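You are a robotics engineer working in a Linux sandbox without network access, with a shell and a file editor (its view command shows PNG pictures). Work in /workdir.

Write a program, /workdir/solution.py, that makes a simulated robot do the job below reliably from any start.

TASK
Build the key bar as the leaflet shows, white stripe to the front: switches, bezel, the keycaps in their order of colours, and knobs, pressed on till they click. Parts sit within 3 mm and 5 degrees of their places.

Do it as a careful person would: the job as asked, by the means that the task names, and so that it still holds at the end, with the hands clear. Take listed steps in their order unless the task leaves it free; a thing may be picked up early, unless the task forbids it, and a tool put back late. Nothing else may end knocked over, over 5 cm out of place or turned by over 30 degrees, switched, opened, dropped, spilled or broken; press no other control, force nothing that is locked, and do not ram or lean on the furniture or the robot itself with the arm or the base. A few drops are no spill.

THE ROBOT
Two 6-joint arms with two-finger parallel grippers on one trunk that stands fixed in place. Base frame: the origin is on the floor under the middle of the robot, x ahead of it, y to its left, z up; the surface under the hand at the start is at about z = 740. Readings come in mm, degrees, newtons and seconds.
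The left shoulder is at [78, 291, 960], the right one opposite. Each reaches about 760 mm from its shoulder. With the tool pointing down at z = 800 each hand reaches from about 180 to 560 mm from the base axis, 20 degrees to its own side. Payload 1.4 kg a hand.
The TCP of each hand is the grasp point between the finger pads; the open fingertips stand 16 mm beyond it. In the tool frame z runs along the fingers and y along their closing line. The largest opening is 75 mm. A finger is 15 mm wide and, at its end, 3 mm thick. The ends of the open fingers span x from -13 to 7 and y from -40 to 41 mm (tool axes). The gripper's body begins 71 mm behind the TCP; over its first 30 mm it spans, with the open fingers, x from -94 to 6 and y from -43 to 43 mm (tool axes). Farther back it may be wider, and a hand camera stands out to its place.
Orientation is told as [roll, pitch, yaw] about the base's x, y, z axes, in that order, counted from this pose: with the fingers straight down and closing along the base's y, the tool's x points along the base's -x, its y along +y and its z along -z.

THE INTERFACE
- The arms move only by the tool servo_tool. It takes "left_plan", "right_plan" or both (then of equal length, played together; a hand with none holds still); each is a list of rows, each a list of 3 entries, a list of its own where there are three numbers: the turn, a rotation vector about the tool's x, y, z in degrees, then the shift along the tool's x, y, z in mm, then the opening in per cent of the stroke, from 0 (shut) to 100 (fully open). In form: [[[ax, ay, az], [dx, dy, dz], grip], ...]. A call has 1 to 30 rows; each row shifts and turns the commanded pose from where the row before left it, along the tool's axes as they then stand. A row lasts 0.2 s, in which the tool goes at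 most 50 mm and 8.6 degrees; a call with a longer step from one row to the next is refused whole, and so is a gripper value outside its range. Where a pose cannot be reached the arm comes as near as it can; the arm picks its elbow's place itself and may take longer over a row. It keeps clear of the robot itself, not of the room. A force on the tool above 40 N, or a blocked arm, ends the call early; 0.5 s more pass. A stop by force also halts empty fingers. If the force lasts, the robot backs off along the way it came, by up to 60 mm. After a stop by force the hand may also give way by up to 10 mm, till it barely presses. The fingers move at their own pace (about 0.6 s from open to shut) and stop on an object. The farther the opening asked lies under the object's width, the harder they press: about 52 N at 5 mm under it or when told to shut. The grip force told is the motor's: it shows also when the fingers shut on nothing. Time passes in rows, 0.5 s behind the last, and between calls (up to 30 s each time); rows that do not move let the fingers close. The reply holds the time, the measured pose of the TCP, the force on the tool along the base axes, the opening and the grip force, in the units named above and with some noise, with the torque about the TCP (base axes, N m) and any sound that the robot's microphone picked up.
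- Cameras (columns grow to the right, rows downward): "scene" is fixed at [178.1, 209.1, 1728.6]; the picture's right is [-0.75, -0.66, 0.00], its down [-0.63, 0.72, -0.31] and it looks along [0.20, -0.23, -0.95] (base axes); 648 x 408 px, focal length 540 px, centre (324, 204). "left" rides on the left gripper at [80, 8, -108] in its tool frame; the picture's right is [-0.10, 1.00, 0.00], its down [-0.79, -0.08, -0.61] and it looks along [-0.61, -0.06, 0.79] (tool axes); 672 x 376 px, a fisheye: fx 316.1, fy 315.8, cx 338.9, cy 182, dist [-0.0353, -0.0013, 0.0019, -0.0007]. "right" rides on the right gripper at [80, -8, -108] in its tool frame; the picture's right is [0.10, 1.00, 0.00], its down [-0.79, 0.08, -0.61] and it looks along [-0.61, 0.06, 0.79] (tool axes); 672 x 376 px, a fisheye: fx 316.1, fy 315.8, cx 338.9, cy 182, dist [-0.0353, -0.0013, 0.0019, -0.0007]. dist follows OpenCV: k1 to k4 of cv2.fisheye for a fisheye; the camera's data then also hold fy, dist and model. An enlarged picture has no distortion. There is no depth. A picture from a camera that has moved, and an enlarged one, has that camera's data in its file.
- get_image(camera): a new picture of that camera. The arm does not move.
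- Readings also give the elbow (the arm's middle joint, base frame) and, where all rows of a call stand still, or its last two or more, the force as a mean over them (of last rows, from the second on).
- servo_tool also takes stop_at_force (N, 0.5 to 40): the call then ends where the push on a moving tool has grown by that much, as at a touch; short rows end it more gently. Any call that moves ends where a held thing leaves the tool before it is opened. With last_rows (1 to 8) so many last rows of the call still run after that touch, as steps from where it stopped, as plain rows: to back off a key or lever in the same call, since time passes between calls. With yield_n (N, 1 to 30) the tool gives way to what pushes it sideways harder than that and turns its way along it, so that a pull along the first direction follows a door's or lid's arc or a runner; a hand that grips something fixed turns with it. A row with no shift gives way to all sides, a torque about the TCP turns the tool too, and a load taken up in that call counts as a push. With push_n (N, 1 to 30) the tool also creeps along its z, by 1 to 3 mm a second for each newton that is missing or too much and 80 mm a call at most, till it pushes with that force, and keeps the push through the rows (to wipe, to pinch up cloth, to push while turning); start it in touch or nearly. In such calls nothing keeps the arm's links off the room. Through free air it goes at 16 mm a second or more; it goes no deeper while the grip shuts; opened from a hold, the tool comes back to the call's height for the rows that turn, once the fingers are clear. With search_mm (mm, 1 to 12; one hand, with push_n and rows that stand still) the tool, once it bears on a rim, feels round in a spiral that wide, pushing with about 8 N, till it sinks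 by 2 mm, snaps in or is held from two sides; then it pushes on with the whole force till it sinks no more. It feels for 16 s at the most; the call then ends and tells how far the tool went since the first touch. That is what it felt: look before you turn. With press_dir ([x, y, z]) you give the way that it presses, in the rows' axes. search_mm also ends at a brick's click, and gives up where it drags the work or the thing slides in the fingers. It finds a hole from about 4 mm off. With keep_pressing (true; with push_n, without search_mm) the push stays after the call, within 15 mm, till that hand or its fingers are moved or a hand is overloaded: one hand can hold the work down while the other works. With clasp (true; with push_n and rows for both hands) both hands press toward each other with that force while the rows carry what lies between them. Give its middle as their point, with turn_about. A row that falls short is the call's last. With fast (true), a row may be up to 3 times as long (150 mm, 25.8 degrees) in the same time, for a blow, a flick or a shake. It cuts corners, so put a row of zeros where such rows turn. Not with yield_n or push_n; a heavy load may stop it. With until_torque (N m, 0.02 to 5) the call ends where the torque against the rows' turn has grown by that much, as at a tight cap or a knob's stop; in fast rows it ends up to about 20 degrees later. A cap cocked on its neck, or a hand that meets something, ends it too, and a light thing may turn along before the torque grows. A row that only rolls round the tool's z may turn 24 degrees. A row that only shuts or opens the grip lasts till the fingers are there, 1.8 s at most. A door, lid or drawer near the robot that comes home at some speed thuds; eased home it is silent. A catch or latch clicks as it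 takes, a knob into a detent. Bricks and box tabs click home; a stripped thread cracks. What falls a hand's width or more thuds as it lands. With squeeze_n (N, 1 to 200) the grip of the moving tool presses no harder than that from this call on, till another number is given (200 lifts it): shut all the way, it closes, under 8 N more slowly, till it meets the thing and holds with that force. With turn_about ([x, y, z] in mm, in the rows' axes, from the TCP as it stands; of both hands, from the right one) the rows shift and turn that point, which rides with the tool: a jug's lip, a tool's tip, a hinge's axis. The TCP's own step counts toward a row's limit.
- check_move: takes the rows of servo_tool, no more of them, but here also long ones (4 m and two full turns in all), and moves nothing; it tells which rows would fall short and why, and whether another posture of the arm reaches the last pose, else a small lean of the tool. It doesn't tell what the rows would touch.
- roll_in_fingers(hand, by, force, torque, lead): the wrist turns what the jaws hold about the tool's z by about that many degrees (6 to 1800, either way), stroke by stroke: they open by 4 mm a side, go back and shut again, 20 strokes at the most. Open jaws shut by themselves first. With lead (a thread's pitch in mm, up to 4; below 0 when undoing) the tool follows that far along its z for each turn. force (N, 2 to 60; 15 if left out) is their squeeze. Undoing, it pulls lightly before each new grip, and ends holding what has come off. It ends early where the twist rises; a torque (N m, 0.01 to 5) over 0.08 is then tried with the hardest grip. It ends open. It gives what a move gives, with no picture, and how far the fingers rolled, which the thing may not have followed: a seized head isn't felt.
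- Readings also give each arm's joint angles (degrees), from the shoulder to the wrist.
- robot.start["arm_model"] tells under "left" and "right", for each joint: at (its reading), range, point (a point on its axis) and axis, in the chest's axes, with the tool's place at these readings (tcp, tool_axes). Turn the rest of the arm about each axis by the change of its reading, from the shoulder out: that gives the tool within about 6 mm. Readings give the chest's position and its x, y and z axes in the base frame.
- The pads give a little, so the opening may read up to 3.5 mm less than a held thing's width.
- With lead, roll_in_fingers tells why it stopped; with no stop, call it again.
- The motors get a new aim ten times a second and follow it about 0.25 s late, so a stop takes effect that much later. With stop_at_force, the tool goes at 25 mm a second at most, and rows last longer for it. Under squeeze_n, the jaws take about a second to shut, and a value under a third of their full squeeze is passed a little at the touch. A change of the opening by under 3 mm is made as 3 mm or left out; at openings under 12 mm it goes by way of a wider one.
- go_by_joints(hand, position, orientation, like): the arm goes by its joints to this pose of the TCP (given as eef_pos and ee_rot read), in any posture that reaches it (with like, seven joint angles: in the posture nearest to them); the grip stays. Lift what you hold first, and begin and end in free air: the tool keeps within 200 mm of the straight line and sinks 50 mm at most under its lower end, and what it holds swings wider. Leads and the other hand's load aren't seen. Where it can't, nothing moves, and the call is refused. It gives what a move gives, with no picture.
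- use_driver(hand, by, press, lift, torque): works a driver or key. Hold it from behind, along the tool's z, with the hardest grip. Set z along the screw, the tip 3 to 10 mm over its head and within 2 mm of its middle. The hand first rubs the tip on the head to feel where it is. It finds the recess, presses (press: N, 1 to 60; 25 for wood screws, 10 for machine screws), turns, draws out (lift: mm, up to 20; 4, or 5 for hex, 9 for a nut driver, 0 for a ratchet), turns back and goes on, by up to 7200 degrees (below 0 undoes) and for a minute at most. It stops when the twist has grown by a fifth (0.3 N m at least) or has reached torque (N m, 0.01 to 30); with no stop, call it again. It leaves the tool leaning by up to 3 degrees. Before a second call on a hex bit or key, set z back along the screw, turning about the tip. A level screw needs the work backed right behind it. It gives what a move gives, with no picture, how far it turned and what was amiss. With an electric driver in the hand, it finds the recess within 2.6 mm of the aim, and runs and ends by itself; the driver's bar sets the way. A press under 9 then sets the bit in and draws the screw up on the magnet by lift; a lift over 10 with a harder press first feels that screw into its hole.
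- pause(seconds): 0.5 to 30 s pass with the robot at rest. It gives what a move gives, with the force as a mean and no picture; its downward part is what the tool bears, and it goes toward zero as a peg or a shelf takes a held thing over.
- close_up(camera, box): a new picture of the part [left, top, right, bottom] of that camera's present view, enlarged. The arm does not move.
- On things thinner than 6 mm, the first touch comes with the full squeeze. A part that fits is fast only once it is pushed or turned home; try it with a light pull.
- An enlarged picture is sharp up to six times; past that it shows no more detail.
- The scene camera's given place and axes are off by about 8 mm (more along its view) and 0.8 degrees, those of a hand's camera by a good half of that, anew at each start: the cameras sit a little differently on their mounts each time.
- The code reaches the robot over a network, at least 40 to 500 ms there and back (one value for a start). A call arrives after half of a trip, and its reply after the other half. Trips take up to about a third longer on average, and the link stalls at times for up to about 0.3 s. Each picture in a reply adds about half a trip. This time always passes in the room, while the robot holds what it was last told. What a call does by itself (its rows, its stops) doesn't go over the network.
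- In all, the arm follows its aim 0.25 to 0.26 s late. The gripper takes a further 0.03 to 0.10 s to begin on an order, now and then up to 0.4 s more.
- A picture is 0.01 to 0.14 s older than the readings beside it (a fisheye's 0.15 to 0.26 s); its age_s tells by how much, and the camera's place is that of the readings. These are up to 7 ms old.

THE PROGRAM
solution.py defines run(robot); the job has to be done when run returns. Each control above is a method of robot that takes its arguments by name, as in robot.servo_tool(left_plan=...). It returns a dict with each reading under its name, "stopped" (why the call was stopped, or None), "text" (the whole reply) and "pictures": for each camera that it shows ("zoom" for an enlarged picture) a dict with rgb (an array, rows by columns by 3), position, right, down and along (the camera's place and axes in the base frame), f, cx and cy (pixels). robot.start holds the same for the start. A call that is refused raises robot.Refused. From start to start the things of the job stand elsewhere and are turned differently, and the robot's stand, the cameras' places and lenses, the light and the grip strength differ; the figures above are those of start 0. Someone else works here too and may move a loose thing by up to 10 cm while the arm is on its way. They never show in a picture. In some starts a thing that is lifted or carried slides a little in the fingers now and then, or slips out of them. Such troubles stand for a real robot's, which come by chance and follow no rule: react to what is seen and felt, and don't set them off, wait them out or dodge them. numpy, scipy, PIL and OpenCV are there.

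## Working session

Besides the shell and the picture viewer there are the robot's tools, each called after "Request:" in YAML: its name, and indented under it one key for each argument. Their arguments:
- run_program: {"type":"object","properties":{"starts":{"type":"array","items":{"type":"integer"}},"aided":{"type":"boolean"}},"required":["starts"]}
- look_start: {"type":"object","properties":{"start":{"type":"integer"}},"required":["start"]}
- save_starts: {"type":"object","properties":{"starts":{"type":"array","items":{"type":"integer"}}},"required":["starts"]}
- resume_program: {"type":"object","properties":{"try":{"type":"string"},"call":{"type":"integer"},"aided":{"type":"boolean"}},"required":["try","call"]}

Start 0 reads:
time_s: 0.0
left_eef_pos: [300.4, 152.5, 990.3]
left_ee_rot: [0.4, -0.7, -0.1]
left_force: [-0.5, 0.0, 0.3]
left_ft_torque: [0.01, 0.0, 0.02]
left_gripper_width: 75.1
left_grip_force: 0.0
left_joint angles: [27.8, 10.2, 0.0, 91.1, 78.4, 90.7, 27.7]
left_elbow: [119.0, 269.2, 1219.9]
right_eef_pos: [293.6, -158.6, 1003.3]
right_ee_rot: [0.9, -0.3, 0.0]
right_force: [-0.2, 0.0, 0.7]
right_ft_torque: [0.0, -0.02, 0.03]
right_gripper_width: 75.1
right_grip_force: 0.1
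right_joint angles: [26.6, 8.2, 0.0, 90.4, 80.7, 89.3, 26.6]
right_elbow: [112.1, -274.0, 1220.9]
chest position: [-0.1, -0.1, 960.0]
chest axes: [[1.0, -0.0002, 0.0], [0.0002, 1.0, 0.0], [0.0, 0.0, 1.0]]
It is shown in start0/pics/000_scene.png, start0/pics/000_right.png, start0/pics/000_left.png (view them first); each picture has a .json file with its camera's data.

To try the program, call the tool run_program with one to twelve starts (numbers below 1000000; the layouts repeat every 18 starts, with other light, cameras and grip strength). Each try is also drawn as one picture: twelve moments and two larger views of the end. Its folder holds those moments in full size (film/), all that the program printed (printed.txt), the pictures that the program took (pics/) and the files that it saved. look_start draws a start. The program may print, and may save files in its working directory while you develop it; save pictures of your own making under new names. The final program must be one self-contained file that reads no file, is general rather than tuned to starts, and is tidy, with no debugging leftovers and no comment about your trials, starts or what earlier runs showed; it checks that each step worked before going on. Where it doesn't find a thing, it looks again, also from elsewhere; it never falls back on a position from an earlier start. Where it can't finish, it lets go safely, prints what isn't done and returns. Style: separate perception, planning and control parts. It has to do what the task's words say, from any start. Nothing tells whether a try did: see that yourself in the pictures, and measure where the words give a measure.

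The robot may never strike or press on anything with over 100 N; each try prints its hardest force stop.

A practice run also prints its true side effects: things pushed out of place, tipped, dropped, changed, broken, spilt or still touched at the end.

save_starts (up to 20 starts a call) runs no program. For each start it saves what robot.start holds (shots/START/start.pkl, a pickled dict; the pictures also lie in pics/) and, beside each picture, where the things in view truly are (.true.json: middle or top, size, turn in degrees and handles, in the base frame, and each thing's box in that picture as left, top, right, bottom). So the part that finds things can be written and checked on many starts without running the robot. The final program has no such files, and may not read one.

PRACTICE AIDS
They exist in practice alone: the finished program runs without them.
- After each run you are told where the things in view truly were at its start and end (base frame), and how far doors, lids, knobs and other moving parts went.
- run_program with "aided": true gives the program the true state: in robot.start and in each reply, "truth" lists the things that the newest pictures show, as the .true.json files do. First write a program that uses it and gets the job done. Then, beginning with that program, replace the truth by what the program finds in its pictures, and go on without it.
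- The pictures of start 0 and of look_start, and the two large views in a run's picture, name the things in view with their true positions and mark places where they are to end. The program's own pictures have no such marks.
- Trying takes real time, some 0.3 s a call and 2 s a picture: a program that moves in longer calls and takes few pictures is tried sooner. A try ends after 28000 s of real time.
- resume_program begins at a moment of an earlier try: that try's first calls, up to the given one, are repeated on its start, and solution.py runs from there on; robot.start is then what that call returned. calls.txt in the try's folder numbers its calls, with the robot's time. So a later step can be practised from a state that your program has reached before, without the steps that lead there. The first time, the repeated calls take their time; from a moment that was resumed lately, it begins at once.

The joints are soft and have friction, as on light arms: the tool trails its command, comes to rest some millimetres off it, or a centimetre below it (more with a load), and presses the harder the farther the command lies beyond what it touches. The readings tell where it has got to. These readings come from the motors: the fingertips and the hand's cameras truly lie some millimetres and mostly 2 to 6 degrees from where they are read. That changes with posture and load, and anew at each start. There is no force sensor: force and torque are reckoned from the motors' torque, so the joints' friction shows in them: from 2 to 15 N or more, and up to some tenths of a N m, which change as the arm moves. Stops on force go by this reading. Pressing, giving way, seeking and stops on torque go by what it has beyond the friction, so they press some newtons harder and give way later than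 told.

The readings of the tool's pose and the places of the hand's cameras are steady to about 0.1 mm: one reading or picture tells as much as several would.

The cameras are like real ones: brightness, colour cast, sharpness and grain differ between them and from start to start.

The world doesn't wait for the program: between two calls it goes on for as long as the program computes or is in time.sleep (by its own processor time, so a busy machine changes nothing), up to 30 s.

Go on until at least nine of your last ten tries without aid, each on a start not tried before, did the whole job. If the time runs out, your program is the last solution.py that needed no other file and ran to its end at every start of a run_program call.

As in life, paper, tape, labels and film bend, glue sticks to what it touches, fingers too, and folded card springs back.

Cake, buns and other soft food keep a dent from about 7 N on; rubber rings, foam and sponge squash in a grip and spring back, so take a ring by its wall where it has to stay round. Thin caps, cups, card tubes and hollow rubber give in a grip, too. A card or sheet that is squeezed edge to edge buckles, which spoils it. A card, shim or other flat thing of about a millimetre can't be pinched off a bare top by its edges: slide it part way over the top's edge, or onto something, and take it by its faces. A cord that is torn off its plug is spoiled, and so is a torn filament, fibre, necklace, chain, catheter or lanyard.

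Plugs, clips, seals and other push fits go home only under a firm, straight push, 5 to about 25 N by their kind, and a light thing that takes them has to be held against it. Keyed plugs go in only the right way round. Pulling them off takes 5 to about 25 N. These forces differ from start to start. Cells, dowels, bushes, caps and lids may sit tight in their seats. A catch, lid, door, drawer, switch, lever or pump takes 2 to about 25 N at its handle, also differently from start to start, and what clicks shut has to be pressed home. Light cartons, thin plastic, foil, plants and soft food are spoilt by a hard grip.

```bash
cd /workdir; ls -laR . | head -50; cat start0/pics/*.json; nproc; free -g; python3 -c "import numpy, scipy, cv2, PIL; print(numpy.__version__, scipy.__version__, cv2.__version__, PIL.__version__)"
```

```text
.:
total 16
drwxr-xr-x  4 agent agent 4096 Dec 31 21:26 .
drwxr-xr-x 22 root  root  4096 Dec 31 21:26 ..
drwxr-xr-x  2 agent agent 4096 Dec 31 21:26 pics
drwxr-xr-x  3 agent agent 4096 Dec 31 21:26 start0

./pics:
total 8
drwxr-xr-x 2 agent agent 4096 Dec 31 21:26 .
drwxr-xr-x 4 agent agent 4096 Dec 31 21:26 ..

./start0:
total 12
drwxr-xr-x 3 agent agent 4096 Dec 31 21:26 .
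drwxr-xr-x 4 agent agent 4096 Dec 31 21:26 ..
drwxr-xr-x 2 agent agent 4096 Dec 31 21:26 pics

./start0/pics:
total 1152
drwxr-xr-x 2 agent agent   4096 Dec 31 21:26 .
drwxr-xr-x 3 agent agent   4096 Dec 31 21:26 ..
-rw-r--r-- 1 agent agent    273 Jan  1  1970 000_left.json
-rw-r--r-- 1 agent agent 377701 Jan  1  1970 000_left.png
-rw-r--r-- 1 agent agent    273 Jan  1  1970 000_right.json
-rw-r--r-- 1 agent agent 324331 Jan  1  1970 000_right.png
-rw-r--r-- 1 agent agent    196 Jan  1  1970 000_scene.json
-rw-r--r-- 1 agent agent 446465 Jan  1  1970 000_scene.png
{"position": [219.8, 158.5, 1096.6], "right": [0.0989, 0.9951, 0.0082], "down": [0.7796, -0.0826, 0.6208], "along": [0.6185, -0.055, -0.7839], "f": 316.1, "cx": 338.9, "cy": 182.0, "fy": 315.8, "dist": [-0.0353, -0.0013, 0.0019, -0.0007], "model": "fisheye", "age_s": 0.23}{"position": [213.7, -168.3, 1110.9], "right": [-0.0976, 0.9952, 0.0142], "down": [0.784, 0.068, 0.6169], "along": [0.6129, 0.0713, -0.7869], "f": 316.1, "cx": 338.9, "cy": 182.0, "fy": 315.8, "dist": [-0.0353, -0.0013, 0.0019, -0.0007], "model": "fisheye", "age_s": 0.185}{"position": [178.1, 209.1, 1728.6], "right": [-0.7531, -0.6579, 0.0], "down": [-0.6257, 0.7162, -0.309], "along": [0.2033, -0.2327, -0.9511], "f": 540.1, "cx": 324.0, "cy": 204.0, "age_s": 0.034}2
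               total        used        free      shared  buff/cache   available
Mem:               3           0           3           0           0           3
Swap:              0           0           0
2.3.5 1.16.1 4.12.0 12.3.0
```

View /workdir/start0/pics/000_scene.png

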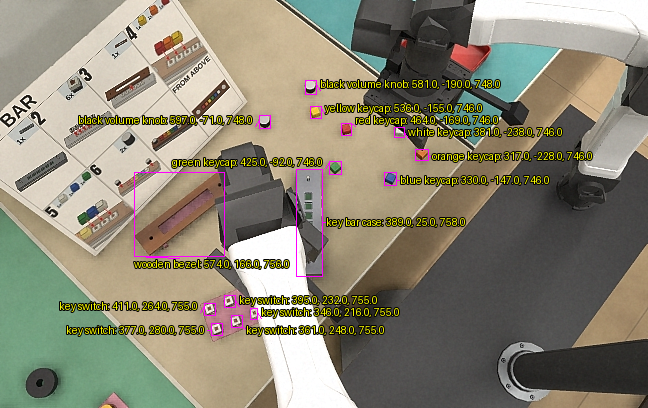

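View /workdir/start0/pics/000_right.png

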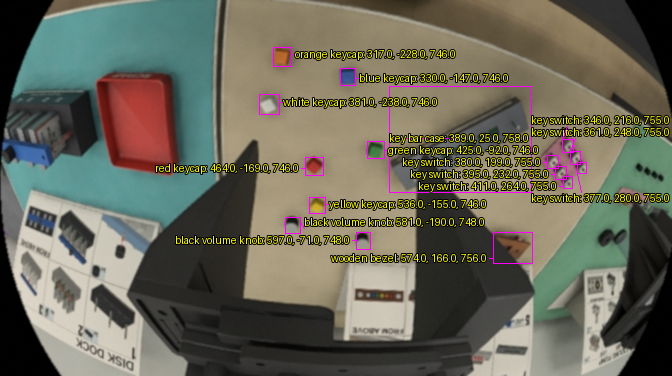

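View /workdir/start0/pics/000_left.png

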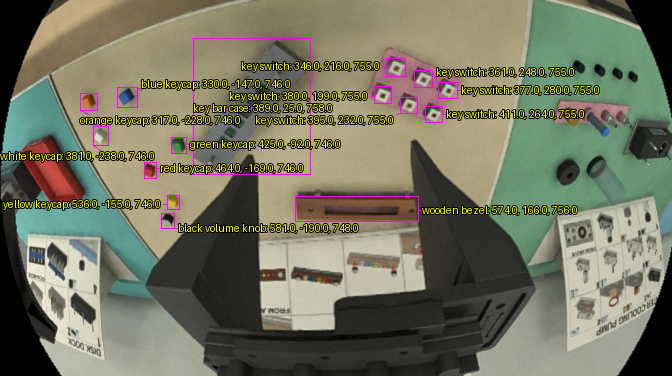

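Request:
save_starts:
  starts: [0,1,2,3,4,5,6,7,8,9,10,11,12,13,14,15,16,17]

```text
shots/0: start.pkl, pics/000_scene.true.json, pics/000_right.true.json, pics/000_left.true.json
shots/1: start.pkl, pics/000_scene.true.json, pics/000_right.true.json, pics/000_left.true.json
shots/2: start.pkl, pics/000_scene.true.json, pics/000_right.true.json, pics/000_left.true.json
shots/3: start.pkl, pics/000_scene.true.json, pics/000_right.true.json, pics/000_left.true.json
shots/4: start.pkl, pics/000_scene.true.json, pics/000_right.true.json, pics/000_left.true.json
shots/5: start.pkl, pics/000_scene.true.json, pics/000_right.true.json, pics/000_left.true.json
shots/6: start.pkl, pics/000_scene.true.json, pics/000_right.true.json, pics/000_left.true.json
shots/7: start.pkl, pics/000_scene.true.json, pics/000_right.true.json, pics/000_left.true.json
shots/8: start.pkl, pics/000_scene.true.json, pics/000_right.true.json, pics/000_left.true.json
shots/9: start.pkl, pics/000_scene.true.json, pics/000_right.true.json, pics/000_left.true.json
shots/10: start.pkl, pics/000_scene.true.json, pics/000_right.true.json, pics/000_left.true.json
shots/11: start.pkl, pics/000_scene.true.json, pics/000_right.true.json, pics/000_left.true.json
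shots/12: start.pkl, pics/000_scene.true.json, pics/000_right.true.json, pics/000_left.true.json
shots/13: start.pkl, pics/000_scene.true.json, pics/000_right.true.json, pics/000_left.true.json
shots/14: start.pkl, pics/000_scene.true.json, pics/000_right.true.json, pics/000_left.true.json
shots/15: start.pkl, pics/000_scene.true.json, pics/000_right.true.json, pics/000_left.true.json
shots/16: start.pkl, pics/000_scene.true.json, pics/000_right.true.json, pics/000_left.true.json
shots/17: start.pkl, pics/000_scene.true.json, pics/000_right.true.json, pics/000_left.true.json
```

Request:
look_start:
  start: 1

```text
time_s: 0.0
left_eef_pos: [272.6, 42.1, 962.8]
left_ee_rot: [-0.1, -1.0, -0.3]
left_force: [-0.4, 0.8, 0.3]
left_ft_torque: [0.03, 0.03, -0.01]
left_gripper_width: 75.0
left_grip_force: 0.0
left_joint angles: [45.5, 19.6, 0.0, 85.3, 74.3, 90.7, 45.2]
left_elbow: [136.1, 222.9, 1209.1]
right_eef_pos: [372.8, -195.8, 962.3]
right_ee_rot: [0.9, -0.6, 0.0]
right_force: [0.3, -0.2, -0.2]
right_ft_torque: [-0.01, 0.0, 0.02]
right_gripper_width: 75.0
right_grip_force: 0.0
right_joint angles: [16.0, 21.3, 0.0, 83.1, 74.8, 89.3, 16.0]
right_elbow: [172.0, -268.1, 1206.0]
chest position: [0.0, -0.1, 960.0]
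chest axes: [[1.0, -0.0002, 0.0], [0.0002, 1.0, 0.0], [0.0, 0.0, 1.0]]
pictures: runs/002_start1/pics/000_scene.png, runs/002_start1/pics/000_right.png, runs/002_start1/pics/000_left.png
```

```bash
cd /workdir; cat shots/0/pics/000_scene.true.json; echo; cat shots/0/pics/000_left.true.json; echo; ls -la shots/0 shots/0/pics runs runs/*; python3 -c "
import pickle
d=pickle.load(open('shots/0/start.pkl','rb'))
for k,v in d.items():
    if k=='pictures':
        for c,p in v.items(): print(c,{a:(b if a!='rgb' else b.shape) for a,b in p.items()})
    else: print(k,v)
"
```

```text
{"time_s": 0.0, "things": [{"name": "key bar case", "centre": [389.0, 25.0, 758.0], "size": [204.0, 48.0, 37.0], "yaw": -47.0, "tilt": 0, "foot_top_z": [740.0, 777.0], "box": [296, 169, 322, 276]}, {"name": "wooden bezel", "centre": [574.0, 166.0, 756.0], "size": [204.0, 48.0, 6.0], "yaw": -97.0, "tilt": 0, "foot_top_z": [753.0, 759.0], "box": [134, 172, 224, 256]}, {"name": "key switch", "centre": [377.0, 280.0, 755.0], "size": [16.0, 16.0, 15.0], "yaw": -116.0, "tilt": 0, "foot_top_z": [747.0, 762.0], "box": [211, 323, 222, 335]}, {"name": "key switch", "centre": [361.0, 248.0, 755.0], "size": [16.0, 16.0, 15.0], "yaw": -116.0, "tilt": 0, "foot_top_z": [747.0, 762.0], "box": [231, 315, 242, 327]}, {"name": "key switch", "centre": [346.0, 216.0, 755.0], "size": [16.0, 16.0, 15.0], "yaw": -116.0, "tilt": 0, "foot_top_z": [747.0, 762.0], "box": [250, 308, 257, 319]}, {"name": "key switch", "centre": [411.0, 264.0, 755.0], "size": [16.0, 16.0, 15.0], "yaw": -116.0, "tilt": 0, "foot_top_z": [747.0, 762.0], "box": [204, 303, 215, 315]}, {"name": "key switch", "centre": [395.0, 232.0, 755.0], "size": [16.0, 16.0, 15.0], "yaw": -116.0, "tilt": 0, "foot_top_z": [747.0, 762.0], "box": [224, 295, 235, 307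]}, {"name": "key switch", "centre": [380.0, 199.0, 755.0], "size": [16.0, 16.0, 15.0], "yaw": -116.0, "tilt": 0, "foot_top_z": [747.0, 762.0]}, {"name": "red keycap", "centre": [464.0, -169.0, 746.0], "size": [18.0, 18.0, 13.0], "yaw": -122.0, "tilt": 0, "foot_top_z": [740.0, 753.0], "box": [341, 123, 351, 135]}, {"name": "orange keycap", "centre": [317.0, -228.0, 746.0], "size": [18.0, 18.0, 13.0], "yaw": 87.0, "tilt": 0, "foot_top_z": [740.0, 753.0], "box": [415, 149, 428, 160]}, {"name": "yellow keycap", "centre": [536.0, -155.0, 746.0], "size": [18.0, 18.0, 13.0], "yaw": -117.0, "tilt": 0, "foot_top_z": [740.0, 753.0], "box": [310, 106, 321, 118]}, {"name": "green keycap", "centre": [425.0, -92.0, 746.0], "size": [18.0, 18.0, 13.0], "yaw": -96.0, "tilt": 0, "foot_top_z": [740.0, 753.0], "box": [329, 161, 341, 174]}, {"name": "blue keycap", "centre": [330.0, -147.0, 746.0], "size": [18.0, 18.0, 13.0], "yaw": -76.0, "tilt": 0, "foot_top_z": [740.0, 753.0], "box": [384, 172, 396, 185]}, {"name": "white keycap", "centre": [381.0, -238.0, 746.0], "size": [18.0, 18.0, 13.0], "yaw": -57.0, "tilt": 0, "foot_top_z": [740.0, 753.0], "box": [394, 127, 404, 137]}, {"name": "black volume knob", "centre": [597.0, -71.0, 748.0], "size": [22.0, 22.0, 17.0], "yaw": -78.0, "tilt": 0, "foot_top_z": [740.0, 757.0], "box": [259, 115, 270, 128]}, {"name": "black volume knob", "centre": [581.0, -190.0, 748.0], "size": [22.0, 22.0, 17.0], "yaw": -119.0, "tilt": 0, "foot_top_z": [740.0, 757.0], "box": [305, 80, 316, 94]}]}
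{"time_s": 0.0, "things": [{"name": "key bar case", "centre": [389.0, 25.0, 758.0], "size": [204.0, 48.0, 37.0], "yaw": -47.0, "tilt": 0, "foot_top_z": [740.0, 777.0], "box": [193, 38, 310, 174]}, {"name": "wooden bezel", "centre": [574.0, 166.0, 756.0], "size": [204.0, 48.0, 6.0], "yaw": -97.0, "tilt": 0, "foot_top_z": [753.0, 759.0], "box": [295, 196, 418, 221]}, {"name": "key switch", "centre": [377.0, 280.0, 755.0], "size": [16.0, 16.0, 15.0], "yaw": -116.0, "tilt": 0, "foot_top_z": [747.0, 762.0], "box": [438, 82, 457, 98]}, {"name": "key switch", "centre": [361.0, 248.0, 755.0], "size": [16.0, 16.0, 15.0], "yaw": -116.0, "tilt": 0, "foot_top_z": [747.0, 762.0], "box": [414, 70, 432, 87]}, {"name": "key switch", "centre": [346.0, 216.0, 755.0], "size": [16.0, 16.0, 15.0], "yaw": -116.0, "tilt": 0, "foot_top_z": [747.0, 762.0], "box": [386, 58, 405, 76]}, {"name": "key switch", "centre": [411.0, 264.0, 755.0], "size": [16.0, 16.0, 15.0], "yaw": -116.0, "tilt": 0, "foot_top_z": [747.0, 762.0], "box": [425, 106, 442, 122]}, {"name": "key switch", "centre": [395.0, 232.0, 755.0], "size": [16.0, 16.0, 15.0], "yaw": -116.0, "tilt": 0, "foot_top_z": [747.0, 762.0], "box": [400, 97, 417, 113]}, {"name": "key switch", "centre": [380.0, 199.0, 755.0], "size": [16.0, 16.0, 15.0], "yaw": -116.0, "tilt": 0, "foot_top_z": [747.0, 762.0], "box": [374, 86, 391, 103]}, {"name": "red keycap", "centre": [464.0, -169.0, 746.0], "size": [18.0, 18.0, 13.0], "yaw": -122.0, "tilt": 0, "foot_top_z": [740.0, 753.0], "box": [144, 162, 156, 178]}, {"name": "orange keycap", "centre": [317.0, -228.0, 746.0], "size": [18.0, 18.0, 13.0], "yaw": 87.0, "tilt": 0, "foot_top_z": [740.0, 753.0], "box": [80, 93, 97, 110]}, {"name": "yellow keycap", "centre": [536.0, -155.0, 746.0], "size": [18.0, 18.0,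 13.0], "yaw": -117.0, "tilt": 0, "foot_top_z": [740.0, 753.0], "box": [167, 195, 179, 209]}, {"name": "green keycap", "centre": [425.0, -92.0, 746.0], "size": [18.0, 18.0, 13.0], "yaw": -96.0, "tilt": 0, "foot_top_z": [740.0, 753.0], "box": [171, 137, 186, 153]}, {"name": "blue keycap", "centre": [330.0, -147.0, 746.0], "size": [18.0, 18.0, 13.0], "yaw": -76.0, "tilt": 0, "foot_top_z": [740.0, 753.0], "box": [117, 87, 137, 107]}, {"name": "white keycap", "centre": [381.0, -238.0, 746.0], "size": [18.0, 18.0, 13.0], "yaw": -57.0, "tilt": 0, "foot_top_z": [740.0, 753.0], "box": [93, 126, 108, 145]}, {"name": "black volume knob", "centre": [597.0, -71.0, 748.0], "size": [22.0, 22.0, 17.0], "yaw": -78.0, "tilt": 0, "foot_top_z": [740.0, 757.0]}, {"name": "black volume knob", "centre": [581.0, -190.0, 748.0], "size": [22.0, 22.0, 17.0], "yaw": -119.0, "tilt": 0, "foot_top_z": [740.0, 757.0], "box": [161, 213, 174, 228]}]}
runs:
total 12
drwxr-xr-x 3 agent agent 4096 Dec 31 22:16 .
drwxr-xr-x 6 agent agent 4096 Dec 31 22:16 ..
drwxr-xr-x 3 agent agent 4096 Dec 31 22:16 002_start1

runs/002_start1:
total 12
drwxr-xr-x 3 agent agent 4096 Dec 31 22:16 .
drwxr-xr-x 3 agent agent 4096 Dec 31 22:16 ..
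drwxr-xr-x 2 agent agent 4096 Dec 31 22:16 pics

shots/0:
total 2272
drwxr-xr-x  3 agent agent    4096 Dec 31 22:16 .
drwxr-xr-x 20 agent agent    4096 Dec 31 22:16 ..
drwxr-xr-x  2 agent agent    4096 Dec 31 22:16 pics
-rw-r--r--  1 agent agent 2313999 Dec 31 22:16 start.pkl

shots/0/pics:
total 1116
drwxr-xr-x 2 agent agent   4096 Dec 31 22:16 .
drwxr-xr-x 3 agent agent   4096 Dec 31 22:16 ..
-rw-r--r-- 1 agent agent    273 Jan  1  1970 000_left.json
-rw-r--r-- 1 agent agent 365639 Jan  1  1970 000_left.png
-rw-r--r-- 1 agent agent   2731 Jan  1  1970 000_left.true.json
-rw-r--r-- 1 agent agent    273 Jan  1  1970 000_right.json
-rw-r--r-- 1 agent agent 301796 Jan  1  1970 000_right.png
-rw-r--r-- 1 agent agent   2768 Jan  1  1970 000_right.true.json
-rw-r--r-- 1 agent agent    196 Jan  1  1970 000_scene.json
-rw-r--r-- 1 agent agent 436673 Jan  1  1970 000_scene.png
-rw-r--r-- 1 agent agent   2743 Jan  1  1970 000_scene.true.json
stopped None
text time_s: 0.0
left_eef_pos: [300.4, 152.5, 990.3]
left_ee_rot: [0.4, -0.7, -0.1]
left_force: [-0.5, 0.0, 0.3]
left_ft_torque: [0.01, 0.0, 0.02]
left_gripper_width: 75.1
left_grip_force: 0.0
left_joint angles: [27.8, 10.2, 0.0, 91.1, 78.4, 90.7, 27.7]
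left_elbow: [119.0, 269.2, 1219.9]
right_eef_pos: [293.6, -158.6, 1003.3]
right_ee_rot: [0.9, -0.3, 0.0]
right_force: [-0.2, 0.0, 0.7]
right_ft_torque: [0.0, -0.02, 0.03]
right_gripper_width: 75.1
right_grip_force: 0.1
right_joint angles: [26.6, 8.2, 0.0, 90.4, 80.7, 89.3, 26.6]
right_elbow: [112.1, -274.0, 1220.9]
chest position: [-0.1, -0.1, 960.0]
chest axes: [[1.0, -0.0002, 0.0], [0.0002, 1.0, 0.0], [0.0, 0.0, 1.0]]
time_s 0.0
left_eef_pos [300.4, 152.5, 990.3]
left_ee_rot [0.4, -0.7, -0.1]
left_force [-0.5, 0.0, 0.3]
left_ft_torque [0.01, 0.0, 0.02]
left_gripper_width 75.1
left_grip_force 0.0
left_joint angles [27.8, 10.2, 0.0, 91.1, 78.4, 90.7, 27.7]
left_elbow [119.0, 269.2, 1219.9]
right_eef_pos [293.6, -158.6, 1003.3]
right_ee_rot [0.9, -0.3, 0.0]
right_force [-0.2, 0.0, 0.7]
right_ft_torque [0.0, -0.02, 0.03]
right_gripper_width 75.1
right_grip_force 0.1
right_joint angles [26.6, 8.2, 0.0, 90.4, 80.7, 89.3, 26.6]
right_elbow [112.1, -274.0, 1220.9]
chest position [-0.1, -0.1, 960.0]
chest axes [[1.0, -0.0002, 0.0], [0.0002, 1.0, 0.0], [0.0, 0.0, 1.0]]
scene {'position': array([ 178.1,  209.1, 1728.6]), 'right': array([-0.7531, -0.6579,  0.    ]), 'down': array([-0.6257,  0.7162, -0.309 ]), 'along': array([ 0.2033, -0.2327, -0.9511]), 'f': 540.1, 'cx': 324.0, 'cy': 204.0, 'age_s': 0.034, 'rgb': (408, 648, 3)}
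right {'position': array([ 213.7, -168.3, 1110.9]), 'right': array([-0.0976,  0.9952,  0.0142]), 'down': array([0.784 , 0.068 , 0.6169]), 'along': array([ 0.6129,  0.0713, -0.7869]), 'f': 316.1, 'cx': 338.9, 'cy': 182.0, 'fy': 315.8, 'dist': array([-0.0353, -0.0013,  0.0019, -0.0007]), 'model': 'fisheye', 'age_s': 0.185, 'rgb': (376, 672, 3)}
left {'position': array([ 219.8,  158.5, 1096.6]), 'right': array([0.0989, 0.9951, 0.0082]), 'down': array([ 0.7796, -0.0826,  0.6208]), 'along': array([ 0.6185, -0.055 , -0.7839]), 'f': 316.1, 'cx': 338.9, 'cy': 182.0, 'fy': 315.8, 'dist': array([-0.0353, -0.0013,  0.0019, -0.0007]), 'model': 'fisheye', 'age_s': 0.23, 'rgb': (376, 672, 3)}
arm_model {'left': {'at': [27.79, 10.2, 0.01, 91.05, 78.35, 90.7, 27.68], 'range': [[-148.0, 173.0], [-88.0, 118.0], [0.0, 0.0], [2.0, 175.0], [-88.0, 88.0], [2.0, 178.0], [-118.0, 118.0]], 'point': [[60.0, 300.0, -40.9], [77.7, 290.7, 0.0], [77.7, 290.7, 0.0], [119.0, 268.9, 259.8], [342.0, 151.4, 270.9], [377.4, 132.7, 197.1], [342.9, 151.4, 161.6]], 'axis': [[0.0, 0.0, -1.0], [0.4663, 0.8847, 0.0], [0.0, 0.0, 0.0], [0.4663, 0.8847, 0.0], [0.4663, 0.8847, 0.0], [0.8846, -0.4662, 0.0069], [-0.0118, -0.0075, 0.9999]], 'slides': [False, False, False, False, False, False, False], 'tcp': [300.4, 152.5, 30.1], 'tool_axes': [[-0.9999, 0.0019, -0.0118], [0.0018, 1.0, 0.0075], [0.0118, 0.0075, -0.9999]]}, 'right': {'at': [26.61, 8.25, 0.0, 90.42, 80.71, 89.33, 26.64], 'range': [[-148.0, 173.0], [-88.0, 118.0], [0.0, 0.0], [2.0, 175.0], [-88.0, 88.0], [2.0, 178.0], [-118.0, 118.0]], 'point': [[60.0, -300.0, -40.9], [77.9, -291.0, 0.0], [77.9, -291.0, 0.0], [111.7, -274.1, 261.3], [336.4, -161.5, 283.7], [372.4, -143.5, 210.1], [337.2, -160.6, 174.4]], 'axis': [[0.0, 0.0, 1.0], [-0.448, 0.894, 0.0], [0.0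, 0.0, 0.0], [-0.448, 0.894, 0.0], [-0.448, 0.894, 0.0], [-0.894, -0.448, -0.011], [0.0046, 0.0153, -0.9999]], 'slides': [False, False, False, False, False, False, False], 'tcp': [293.8, -158.6, 43.2], 'tool_axes': [[-1.0, 0.0004, -0.0046], [0.0003, 0.9999, 0.0153], [0.0046, 0.0153, -0.9999]]}}
```

View /workdir/runs/002_start1/pics/000_scene.png

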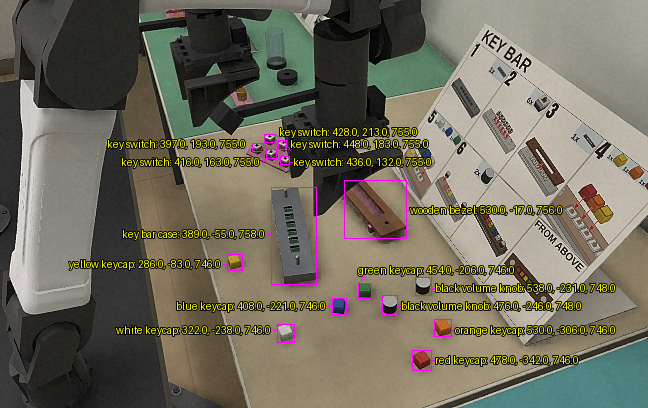

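```bash
cd /workdir; mkdir -p view; cat > mont.py <<'E'
import sys, cv2, numpy as np
def mont(files, cols, out, scale=1.0, labels=None):
    ims=[cv2.imread(f) if isinstance(f,str) else f for f in files]
    h=max(i.shape[0] for i in ims); w=max(i.shape[1] for i in ims)
    rows=(len(ims)+cols-1)//cols
    M=np.zeros((rows*h,cols*w,3),np.uint8)
    for k,i in enumerate(ims):
        r,c=divmod(k,cols); M[r*h:r*h+i.shape[0],c*w:c*w+i.shape[1]]=i
        if labels: cv2.putText(M,str(labels[k]),(c*w+5,r*h+20),cv2.FONT_HERSHEY_SIMPLEX,0.6,(0,255,255),2)
    if scale!=1: M=cv2.resize(M,None,fx=scale,fy=scale,interpolation=cv2.INTER_AREA if scale<1 else cv2.INTER_CUBIC)
    cv2.imwrite(out,M)
if __name__=='__main__':
    import os
    mont(sys.argv[4:],int(sys.argv[2]),sys.argv[1],float(sys.argv[3]),labels=[os.path.basename(f)[:-4] for f in sys.argv[4:]])
E
python3 -c "
from mont import *
mont([f'shots/{i}/pics/000_scene.png' for i in range(9)],3,'view/a.png',labels=list(range(9)))
mont([f'shots/{i}/pics/000_scene.png' for i in range(9,18)],3,'view/b.png',labels=list(range(9,18)))
"
python3 - <<'E'
import json,pickle
for s in range(18):
    d=pickle.load(open(f'/workdir/shots/{s}/start.pkl','rb'))
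    th={}
    for c in ['scene','left','right']:
        for t in json.load(open(f'/workdir/shots/{s}/pics/000_{c}.true.json'))['things']:
            th[(t['name'],tuple(t['centre']))]=t
    print(s,'L',d['left_eef_pos'],'R',d['right_eef_pos'],'chest',d['chest position'],'cam',d['pictures']['scene']['position'],d['pictures']['scene']['f'], d['pictures']['left']['f'], d['pictures']['right']['f'])
    print('   ','; '.join(f"{t['name'].replace(' keycap','').replace('black volume ','').replace('key ','')} {t['centre'][0]:.0f},{t['centre'][1]:.0f},{t['centre'][2]:.0f} y{t['yaw']:.0f}" for t in th.values()))
    print('   ', set((t['name'],tuple(t['size'])) for t in th.values() if 'keycap' not in t['name']))
E
```

```text
0 L [300.4, 152.5, 990.3] R [293.6, -158.6, 1003.3] chest [-0.1, -0.1, 960.0] cam [ 178.1  209.1 1728.6] 540.1 316.1 316.1
    bar case 389,25,758 y-47; wooden bezel 574,166,756 y-97; switch 377,280,755 y-116; switch 361,248,755 y-116; switch 346,216,755 y-116; switch 411,264,755 y-116; switch 395,232,755 y-116; switch 380,199,755 y-116; red 464,-169,746 y-122; orange 317,-228,746 y87; yellow 536,-155,746 y-117; green 425,-92,746 y-96; blue 330,-147,746 y-76; white 381,-238,746 y-57; knob 597,-71,748 y-78; knob 581,-190,748 y-119
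    {('wooden bezel', (204.0, 48.0, 6.0)), ('key bar case', (204.0, 48.0, 37.0)), ('key switch', (16.0, 16.0, 15.0)), ('black volume knob', (22.0, 22.0, 17.0))}
1 L [272.6, 42.1, 962.8] R [372.8, -195.8, 962.3] chest [0.0, -0.1, 960.0] cam [ 219.  -706.1 1389.7] 560.5 316.1 316.1
    bar case 389,-55,758 y-101; wooden bezel 530,-17,756 y-83; switch 397,193,755 y-57; switch 416,163,755 y-57; switch 436,132,755 y-57; switch 428,213,755 y-57; switch 448,183,755 y-57; switch 468,153,755 y-57; red 478,-342,746 y-171; orange 530,-306,746 y-92; yellow 286,-83,746 y-88; green 454,-206,746 y-112; blue 408,-221,746 y-119; white 322,-238,746 y-87; knob 476,-246,748 y-95; knob 538,-231,748 y-74
    {('wooden bezel', (204.0, 48.0, 6.0)), ('key bar case', (204.0, 48.0, 37.0)), ('key switch', (16.0, 16.0, 15.0)), ('black volume knob', (22.0, 22.0, 17.0))}
2 L [276.9, 440.6, 960.8] R [341.9, -197.9, 962.5] chest [-0.1, 0.0, 960.1] cam [ 121.8  245.5 1720.8] 560.5 316.1 316.1
    bar case 431,-13,758 y-150; wooden bezel 600,173,756 y-98; switch 464,190,755 y-81; switch 469,155,755 y-81; switch 475,119,755 y-81; switch 501,196,755 y-81; switch 507,161,755 y-81; switch 512,125,755 y-81; red 394,-223,746 y-70; orange 548,-281,746 y-47; yellow 541,-196,746 y-94; green 374,-157,746 y-98; blue 335,-124,746 y-99; white 403,-301,746 y-93; knob 506,-120,748 y-103; knob 611,-228,748 y166
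    {('wooden bezel', (204.0, 48.0, 6.0)), ('key bar case', (204.0, 48.0, 37.0)), ('key switch', (16.0, 16.0, 15.0)), ('black volume knob', (22.0, 22.0, 17.0))}
3 L [313.5, 112.9, 963.5] R [265.9, -458.9, 1018.1] chest [0.0, 0.1, 959.9] cam [ 266.7  699.9 1398.4] 521.6 316.1 316.1
    bar case 579,9,758 y-147; wooden bezel 620,215,756 y-88; switch 412,290,755 y-70; switch 425,256,755 y-70; switch 437,222,755 y-70; switch 448,303,755 y-70; switch 461,269,755 y-70; switch 473,235,755 y-70; red 453,-50,746 y-113; orange 360,-144,746 y99; yellow 522,-123,746 y-103; green 467,-165,746 y-65; blue 531,-161,746 y-63; white 352,-240,746 y-77; knob 646,-114,748 y-109; knob 587,-165,748 y76
    {('wooden bezel', (204.0, 48.0, 6.0)), ('key bar case', (204.0, 48.0, 37.0)), ('key switch', (16.0, 16.0, 15.0)), ('black volume knob', (22.0, 22.0, 17.0))}
4 L [341.6, 244.9, 961.6] R [280.5, -433.7, 958.7] chest [0.1, 0.1, 959.9] cam [ -46.2  831.4 1089.1] 558.3 316.1 316.1
    bar case 445,63,758 y-59; wooden bezel 573,211,756 y-99; switch 344,305,755 y-69; switch 357,272,755 y-69; switch 370,238,755 y-69; switch 379,319,755 y-69; switch 392,285,755 y-69; switch 405,252,755 y-69; red 481,-174,746 y-81; orange 422,-205,746 y-107; yellow 470,-93,746 y-63; green 407,-155,746 y-125; blue 298,55,746 y-164; white 360,-117,746 y-79; knob 571,-72,748 y-85; knob 559,-125,748 y-98
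    {('wooden bezel', (204.0, 48.0, 6.0)), ('key bar case', (204.0, 48.0, 37.0)), ('key switch', (16.0, 16.0, 15.0)), ('black volume knob', (22.0, 22.0, 17.0))}
5 L [267.4, 456.8, 961.0] R [305.1, -136.7, 990.9] chest [0.0, -0.1, 959.9] cam [ 245.7  660.7 1538.7] 560.5 316.1 316.1
    bar case 525,18,758 y-107; wooden bezel 660,197,756 y-97; switch 479,253,755 y-91; switch 478,217,755 y-91; switch 477,181,755 y-91; switch 517,253,755 y-91; switch 516,217,755 y-91; switch 512,150,748 y67; red 374,-76,746 y-100; orange 588,-198,746 y-96; yellow 389,-27,746 y-65; green 396,-136,746 y-65; blue 494,-128,746 y-116; white 530,-223,746 y-134; knob 637,-67,748 y-94; knob 576,-246,748 y-66
    {('wooden bezel', (204.0, 48.0, 6.0)), ('key bar case', (204.0, 48.0, 37.0)), ('key switch', (16.0, 16.0, 15.0)), ('black volume knob', (22.0, 22.0, 17.0))}
6 L [269.6, 455.4, 960.4] R [352.7, -178.0, 962.5] chest [0.0, -0.1, 959.9] cam [ 383.2 -647.5 1374.8] 529.6 316.1 316.1
    bar case 588,-38,758 y-7; wooden bezel 647,121,756 y-70; switch 517,239,755 y-123; switch 498,209,755 y-123; switch 478,179,755 y-123; switch 549,218,755 y-123; switch 530,188,755 y-123; switch 510,158,755 y-123; red 559,-124,746 y49; orange 405,-143,746 y-87; yellow 420,-73,746 y74; green 545,-209,746 y-82; blue 486,-177,746 y-88; white 541,-164,746 y-99; knob 681,-110,748 y-109; knob 669,-156,748 y-103
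    {('wooden bezel', (204.0, 48.0, 6.0)), ('key bar case', (204.0, 48.0, 37.0)), ('key switch', (16.0, 16.0, 15.0)), ('black volume knob', (22.0, 22.0, 17.0))}
7 L [306.9, 305.7, 1007.8] R [302.8, -391.4, 980.8] chest [-0.1, 0.0, 959.8] cam [  -1.9  831.7 1138.8] 560.5 316.1 316.1
    bar case 323,235,758 y-91; wooden bezel 555,299,756 y-96; switch 423,344,755 y-100; switch 417,308,755 y-100; switch 396,242,748 y-3; switch 460,338,755 y-100; switch 454,302,755 y-100; switch 448,267,755 y-100; red 481,34,746 y-82; orange 561,-36,746 y-82; yellow 512,-46,746 y-65; green 529,20,746 y-125; blue 314,38,746 y27; white 442,-157,746 y-108; knob 418,37,748 y-74; knob 640,-91,748 y-103
    {('wooden bezel', (204.0, 48.0, 6.0)), ('key bar case', (204.0, 48.0, 37.0)), ('key switch', (16.0, 16.0, 15.0)), ('black volume knob', (22.0, 22.0, 17.0))}
8 L [321.4, 95.2, 962.8] R [345.2, -192.0, 962.7] chest [-0.0, -0.0, 960.1] cam [  370.3 -1126.   1379.5] 560.5 316.1 316.1
    bar case 523,-30,758 y25; wooden bezel 627,217,756 y-97; switch 380,156,755 y-88; switch 381,120,755 y-88; switch 383,84,755 y-88; switch 418,157,755 y-88; switch 419,121,755 y-88; switch 420,85,755 y-88; red 396,-195,746 y-77; orange 525,-279,746 y-13; yellow 527,-126,746 y-125; green 589,-194,746 y-83; blue 425,-150,746 y-125; white 583,-252,746 y-111; knob 593,-148,748 y-143; knob 613,-295,748 y6
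    {('wooden bezel', (204.0, 48.0, 6.0)), ('key bar case', (204.0, 48.0, 37.0)), ('key switch', (16.0, 16.0, 15.0)), ('black volume knob', (22.0, 22.0, 17.0))}
9 L [297.7, 400.2, 961.5] R [302.6, -253.9, 1009.0] chest [0.0, 0.1, 960.0] cam [ 284.5  498.3 1665.6] 560.5 316.1 316.1
    bar case 688,-256,758 y92; wooden bezel 737,25,756 y-96; switch 496,60,755 y-82; switch 501,24,755 y-82; switch 473,-6,748 y79; switch 533,65,755 y-82; switch 538,30,755 y-82; switch 543,-6,755 y-82; red 379,-248,746 y-87; orange 445,-280,746 y-118; yellow 482,-112,746 y-80; green 519,-204,746 y99; blue 415,-88,746 y-75; white 453,-217,746 y-67; knob 582,-230,748 y-125; knob 582,-294,748 y-63
    {('wooden bezel', (204.0, 48.0, 6.0)), ('key bar case', (204.0, 48.0, 37.0)), ('key switch', (16.0, 16.0, 15.0)), ('black volume knob', (22.0, 22.0, 17.0))}
10 L [218.6, 510.0, 992.6] R [294.8, -410.5, 958.0] chest [-0.0, -0.0, 960.1] cam [ 269.3  565.8 1731.6] 560.5 316.1 316.1
    bar case 475,155,758 y159; wooden bezel 660,362,756 y-96; switch 548,429,755 y-125; switch 528,400,755 y-125; switch 507,370,755 y-125; switch 579,408,755 y-125; switch 559,378,755 y-125; switch 539,348,755 y-125; red 505,33,746 y-69; orange 586,-48,746 y-127; yellow 409,53,746 y-73; green 528,-42,746 y-87; blue 465,-28,746 y-72; white 382,-3,746 y97; knob 631,13,748 y-83; knob 640,-80,748 y-113
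    {('wooden bezel', (204.0, 48.0, 6.0)), ('key bar case', (204.0, 48.0, 37.0)), ('key switch', (16.0, 16.0, 15.0)), ('black volume knob', (22.0, 22.0, 17.0))}
11 L [304.4, 137.7, 962.3] R [320.1, -93.7, 963.0] chest [0.1, 0.2, 959.9] cam [ 425.1  738.  1335. ] 560.5 316.1 316.1
    bar case 453,18,758 y-117; wooden bezel 620,131,756 y-93; switch 423,248,755 y-98; switch 418,213,755 y-98; switch 413,177,755 y-98; switch 460,243,755 y-98; switch 455,207,755 y-98; switch 450,172,755 y-98; red 308,-234,746 y-116; orange 546,-176,746 y-159; yellow 426,-127,746 y126; green 343,-111,746 y-112; blue 304,-54,746 y-97; white 303,-181,746 y-108; knob 569,-78,748 y-63; knob 503,-122,748 y69
    {('wooden bezel', (204.0, 48.0, 6.0)), ('key bar case', (204.0, 48.0, 37.0)), ('key switch', (16.0, 16.0, 15.0)), ('black volume knob', (22.0, 22.0, 17.0))}
12 L [283.8, 435.2, 1001.9] R [333.3, -216.1, 962.1] chest [-0.0, 0.1, 960.1] cam [ 272.    43.8 1784.5] 546.1 316.1 316.1
    bar case 499,-40,758 y49; wooden bezel 675,41,756 y-95; switch 450,158,755 y-74; switch 459,123,755 y-74; switch 469,89,755 y-74; switch 486,168,755 y-74; switch 496,134,755 y-74; switch 506,99,755 y-74; red 464,-170,746 y127; orange 630,-210,746 y120; yellow 627,-261,746 y-102; green 616,-319,746 y-92; blue 537,-280,746 y-108; white 496,-292,746 y-52; knob 586,-257,748 y-84; knob 507,-180,748 y-88
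    {('wooden bezel', (204.0, 48.0, 6.0)), ('key bar case', (204.0, 48.0, 37.0)), ('key switch', (16.0, 16.0, 15.0)), ('black volume knob', (22.0, 22.0, 17.0))}
13 L [345.1, 194.4, 963.1] R [317.6, -103.6, 963.1] chest [0.1, 0.1, 960.1] cam [ 268.5  726.1 1365.7] 560.5 316.1 316.1
    bar case 451,96,758 y-96; wooden bezel 610,143,756 y-68; switch 393,313,755 y-81; switch 398,278,755 y-81; switch 414,211,748 y-92; switch 430,319,755 y-81; switch 436,284,755 y-81; switch 442,248,755 y-81; red 523,-81,746 y-116; orange 562,-158,746 y120; yellow 459,-60,746 y-80; green 464,-132,746 y-87; blue 349,-4,746 y-84; white 518,-183,746 y-88; knob 569,-66,748 y-118; knob 656,-74,748 y-82
    {('wooden bezel', (204.0, 48.0, 6.0)), ('key bar case', (204.0, 48.0, 37.0)), ('key switch', (16.0, 16.0, 15.0)), ('black volume knob', (22.0, 22.0, 17.0))}
14 L [310.2, 117.6, 962.3] R [300.5, -136.9, 962.7] chest [-0.0, 0.0, 960.2] cam [ 216.  -751.3 1077.1] 560.5 316.1 316.1
    bar case 416,41,758 y83; wooden bezel 547,247,756 y-77; switch 306,181,755 y-101; switch 300,146,755 y-101; switch 293,111,755 y-101; switch 344,174,755 y-101; switch 337,139,755 y-101; switch 330,104,755 y-101; red 493,-238,746 y-67; orange 522,-127,746 y160; yellow 447,-104,746 y-96; green 352,-68,746 y-58; blue 495,-10,746 y-43; white 305,-89,746 y-70; knob 594,-36,748 y101; knob 509,-199,748 y-88
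    {('wooden bezel', (204.0, 48.0, 6.0)), ('key bar case', (204.0, 48.0, 37.0)), ('key switch', (16.0, 16.0, 15.0)), ('black volume knob', (22.0, 22.0, 17.0))}
15 L [312.9, 126.0, 962.6] R [368.9, -230.8, 962.1] chest [-0.1, -0.1, 960.1] cam [ 208.5  132.  1724.8] 519.1 316.1 316.1
    bar case 525,-119,758 y-90; wooden bezel 523,247,756 y-78; switch 375,319,755 y-102; switch 368,284,755 y-102; switch 360,249,755 y-102; switch 412,311,755 y-102; switch 405,276,755 y-102; switch 397,241,755 y-102; red 274,-110,746 y-72; orange 331,-177,746 y-81; yellow 274,-27,746 y-95; green 365,-43,746 y-63; blue 382,-163,746 y-89; white 441,-266,746 y-93; knob 448,-73,748 y-69; knob 450,-162,748 y144
    {('wooden bezel', (204.0, 48.0, 6.0)), ('key bar case', (204.0, 48.0, 37.0)), ('key switch', (16.0, 16.0, 15.0)), ('black volume knob', (22.0, 22.0, 17.0))}
16 L [266.0, 455.4, 996.6] R [257.6, -468.8, 961.2] chest [-0.1, 0.0, 960.1] cam [ 227.2 -665.4 1571. ] 560.5 316.1 316.1
    bar case 520,15,758 y96; wooden bezel 619,191,756 y-93; switch 436,258,755 y-108; switch 425,224,755 y-108; switch 414,190,755 y-108; switch 472,246,755 y-108; switch 461,212,755 y-108; switch 450,178,755 y-108; red 449,-123,746 y-110; orange 671,-150,746 y89; yellow 642,-86,746 y-69; green 601,-135,746 y-68; blue 505,-191,746 y-116; white 418,-230,746 y-70; knob 719,-149,748 y-110; knob 591,-225,748 y-108
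    {('wooden bezel', (204.0, 48.0, 6.0)), ('key bar case', (204.0, 48.0, 37.0)), ('key switch', (16.0, 16.0, 15.0)), ('black volume knob', (22.0, 22.0, 17.0))}
17 L [346.6, 191.1, 962.4] R [323.1, -84.6, 962.7] chest [0.1, 0.0, 959.9] cam [ 229.8  883.7 1100.6] 560.5 316.1 316.1
    bar case 512,50,758 y-162; wooden bezel 537,264,756 y-99; switch 394,283,755 y-119; switch 377,251,755 y-119; switch 359,220,755 y-119; switch 428,264,755 y-119; switch 410,233,755 y-119; switch 393,201,755 y-119; red 326,-9,746 y-92; orange 471,-199,746 y-111; yellow 418,-69,746 y-75; green 496,-86,746 y77; blue 318,53,746 y-95; white 427,-107,746 y-81; knob 510,-36,748 y-174; knob 492,-139,748 y106
    {('wooden bezel', (204.0, 48.0, 6.0)), ('key bar case', (204.0, 48.0, 37.0)), ('key switch', (16.0, 16.0, 15.0)), ('black volume knob', (22.0, 22.0, 17.0))}
```

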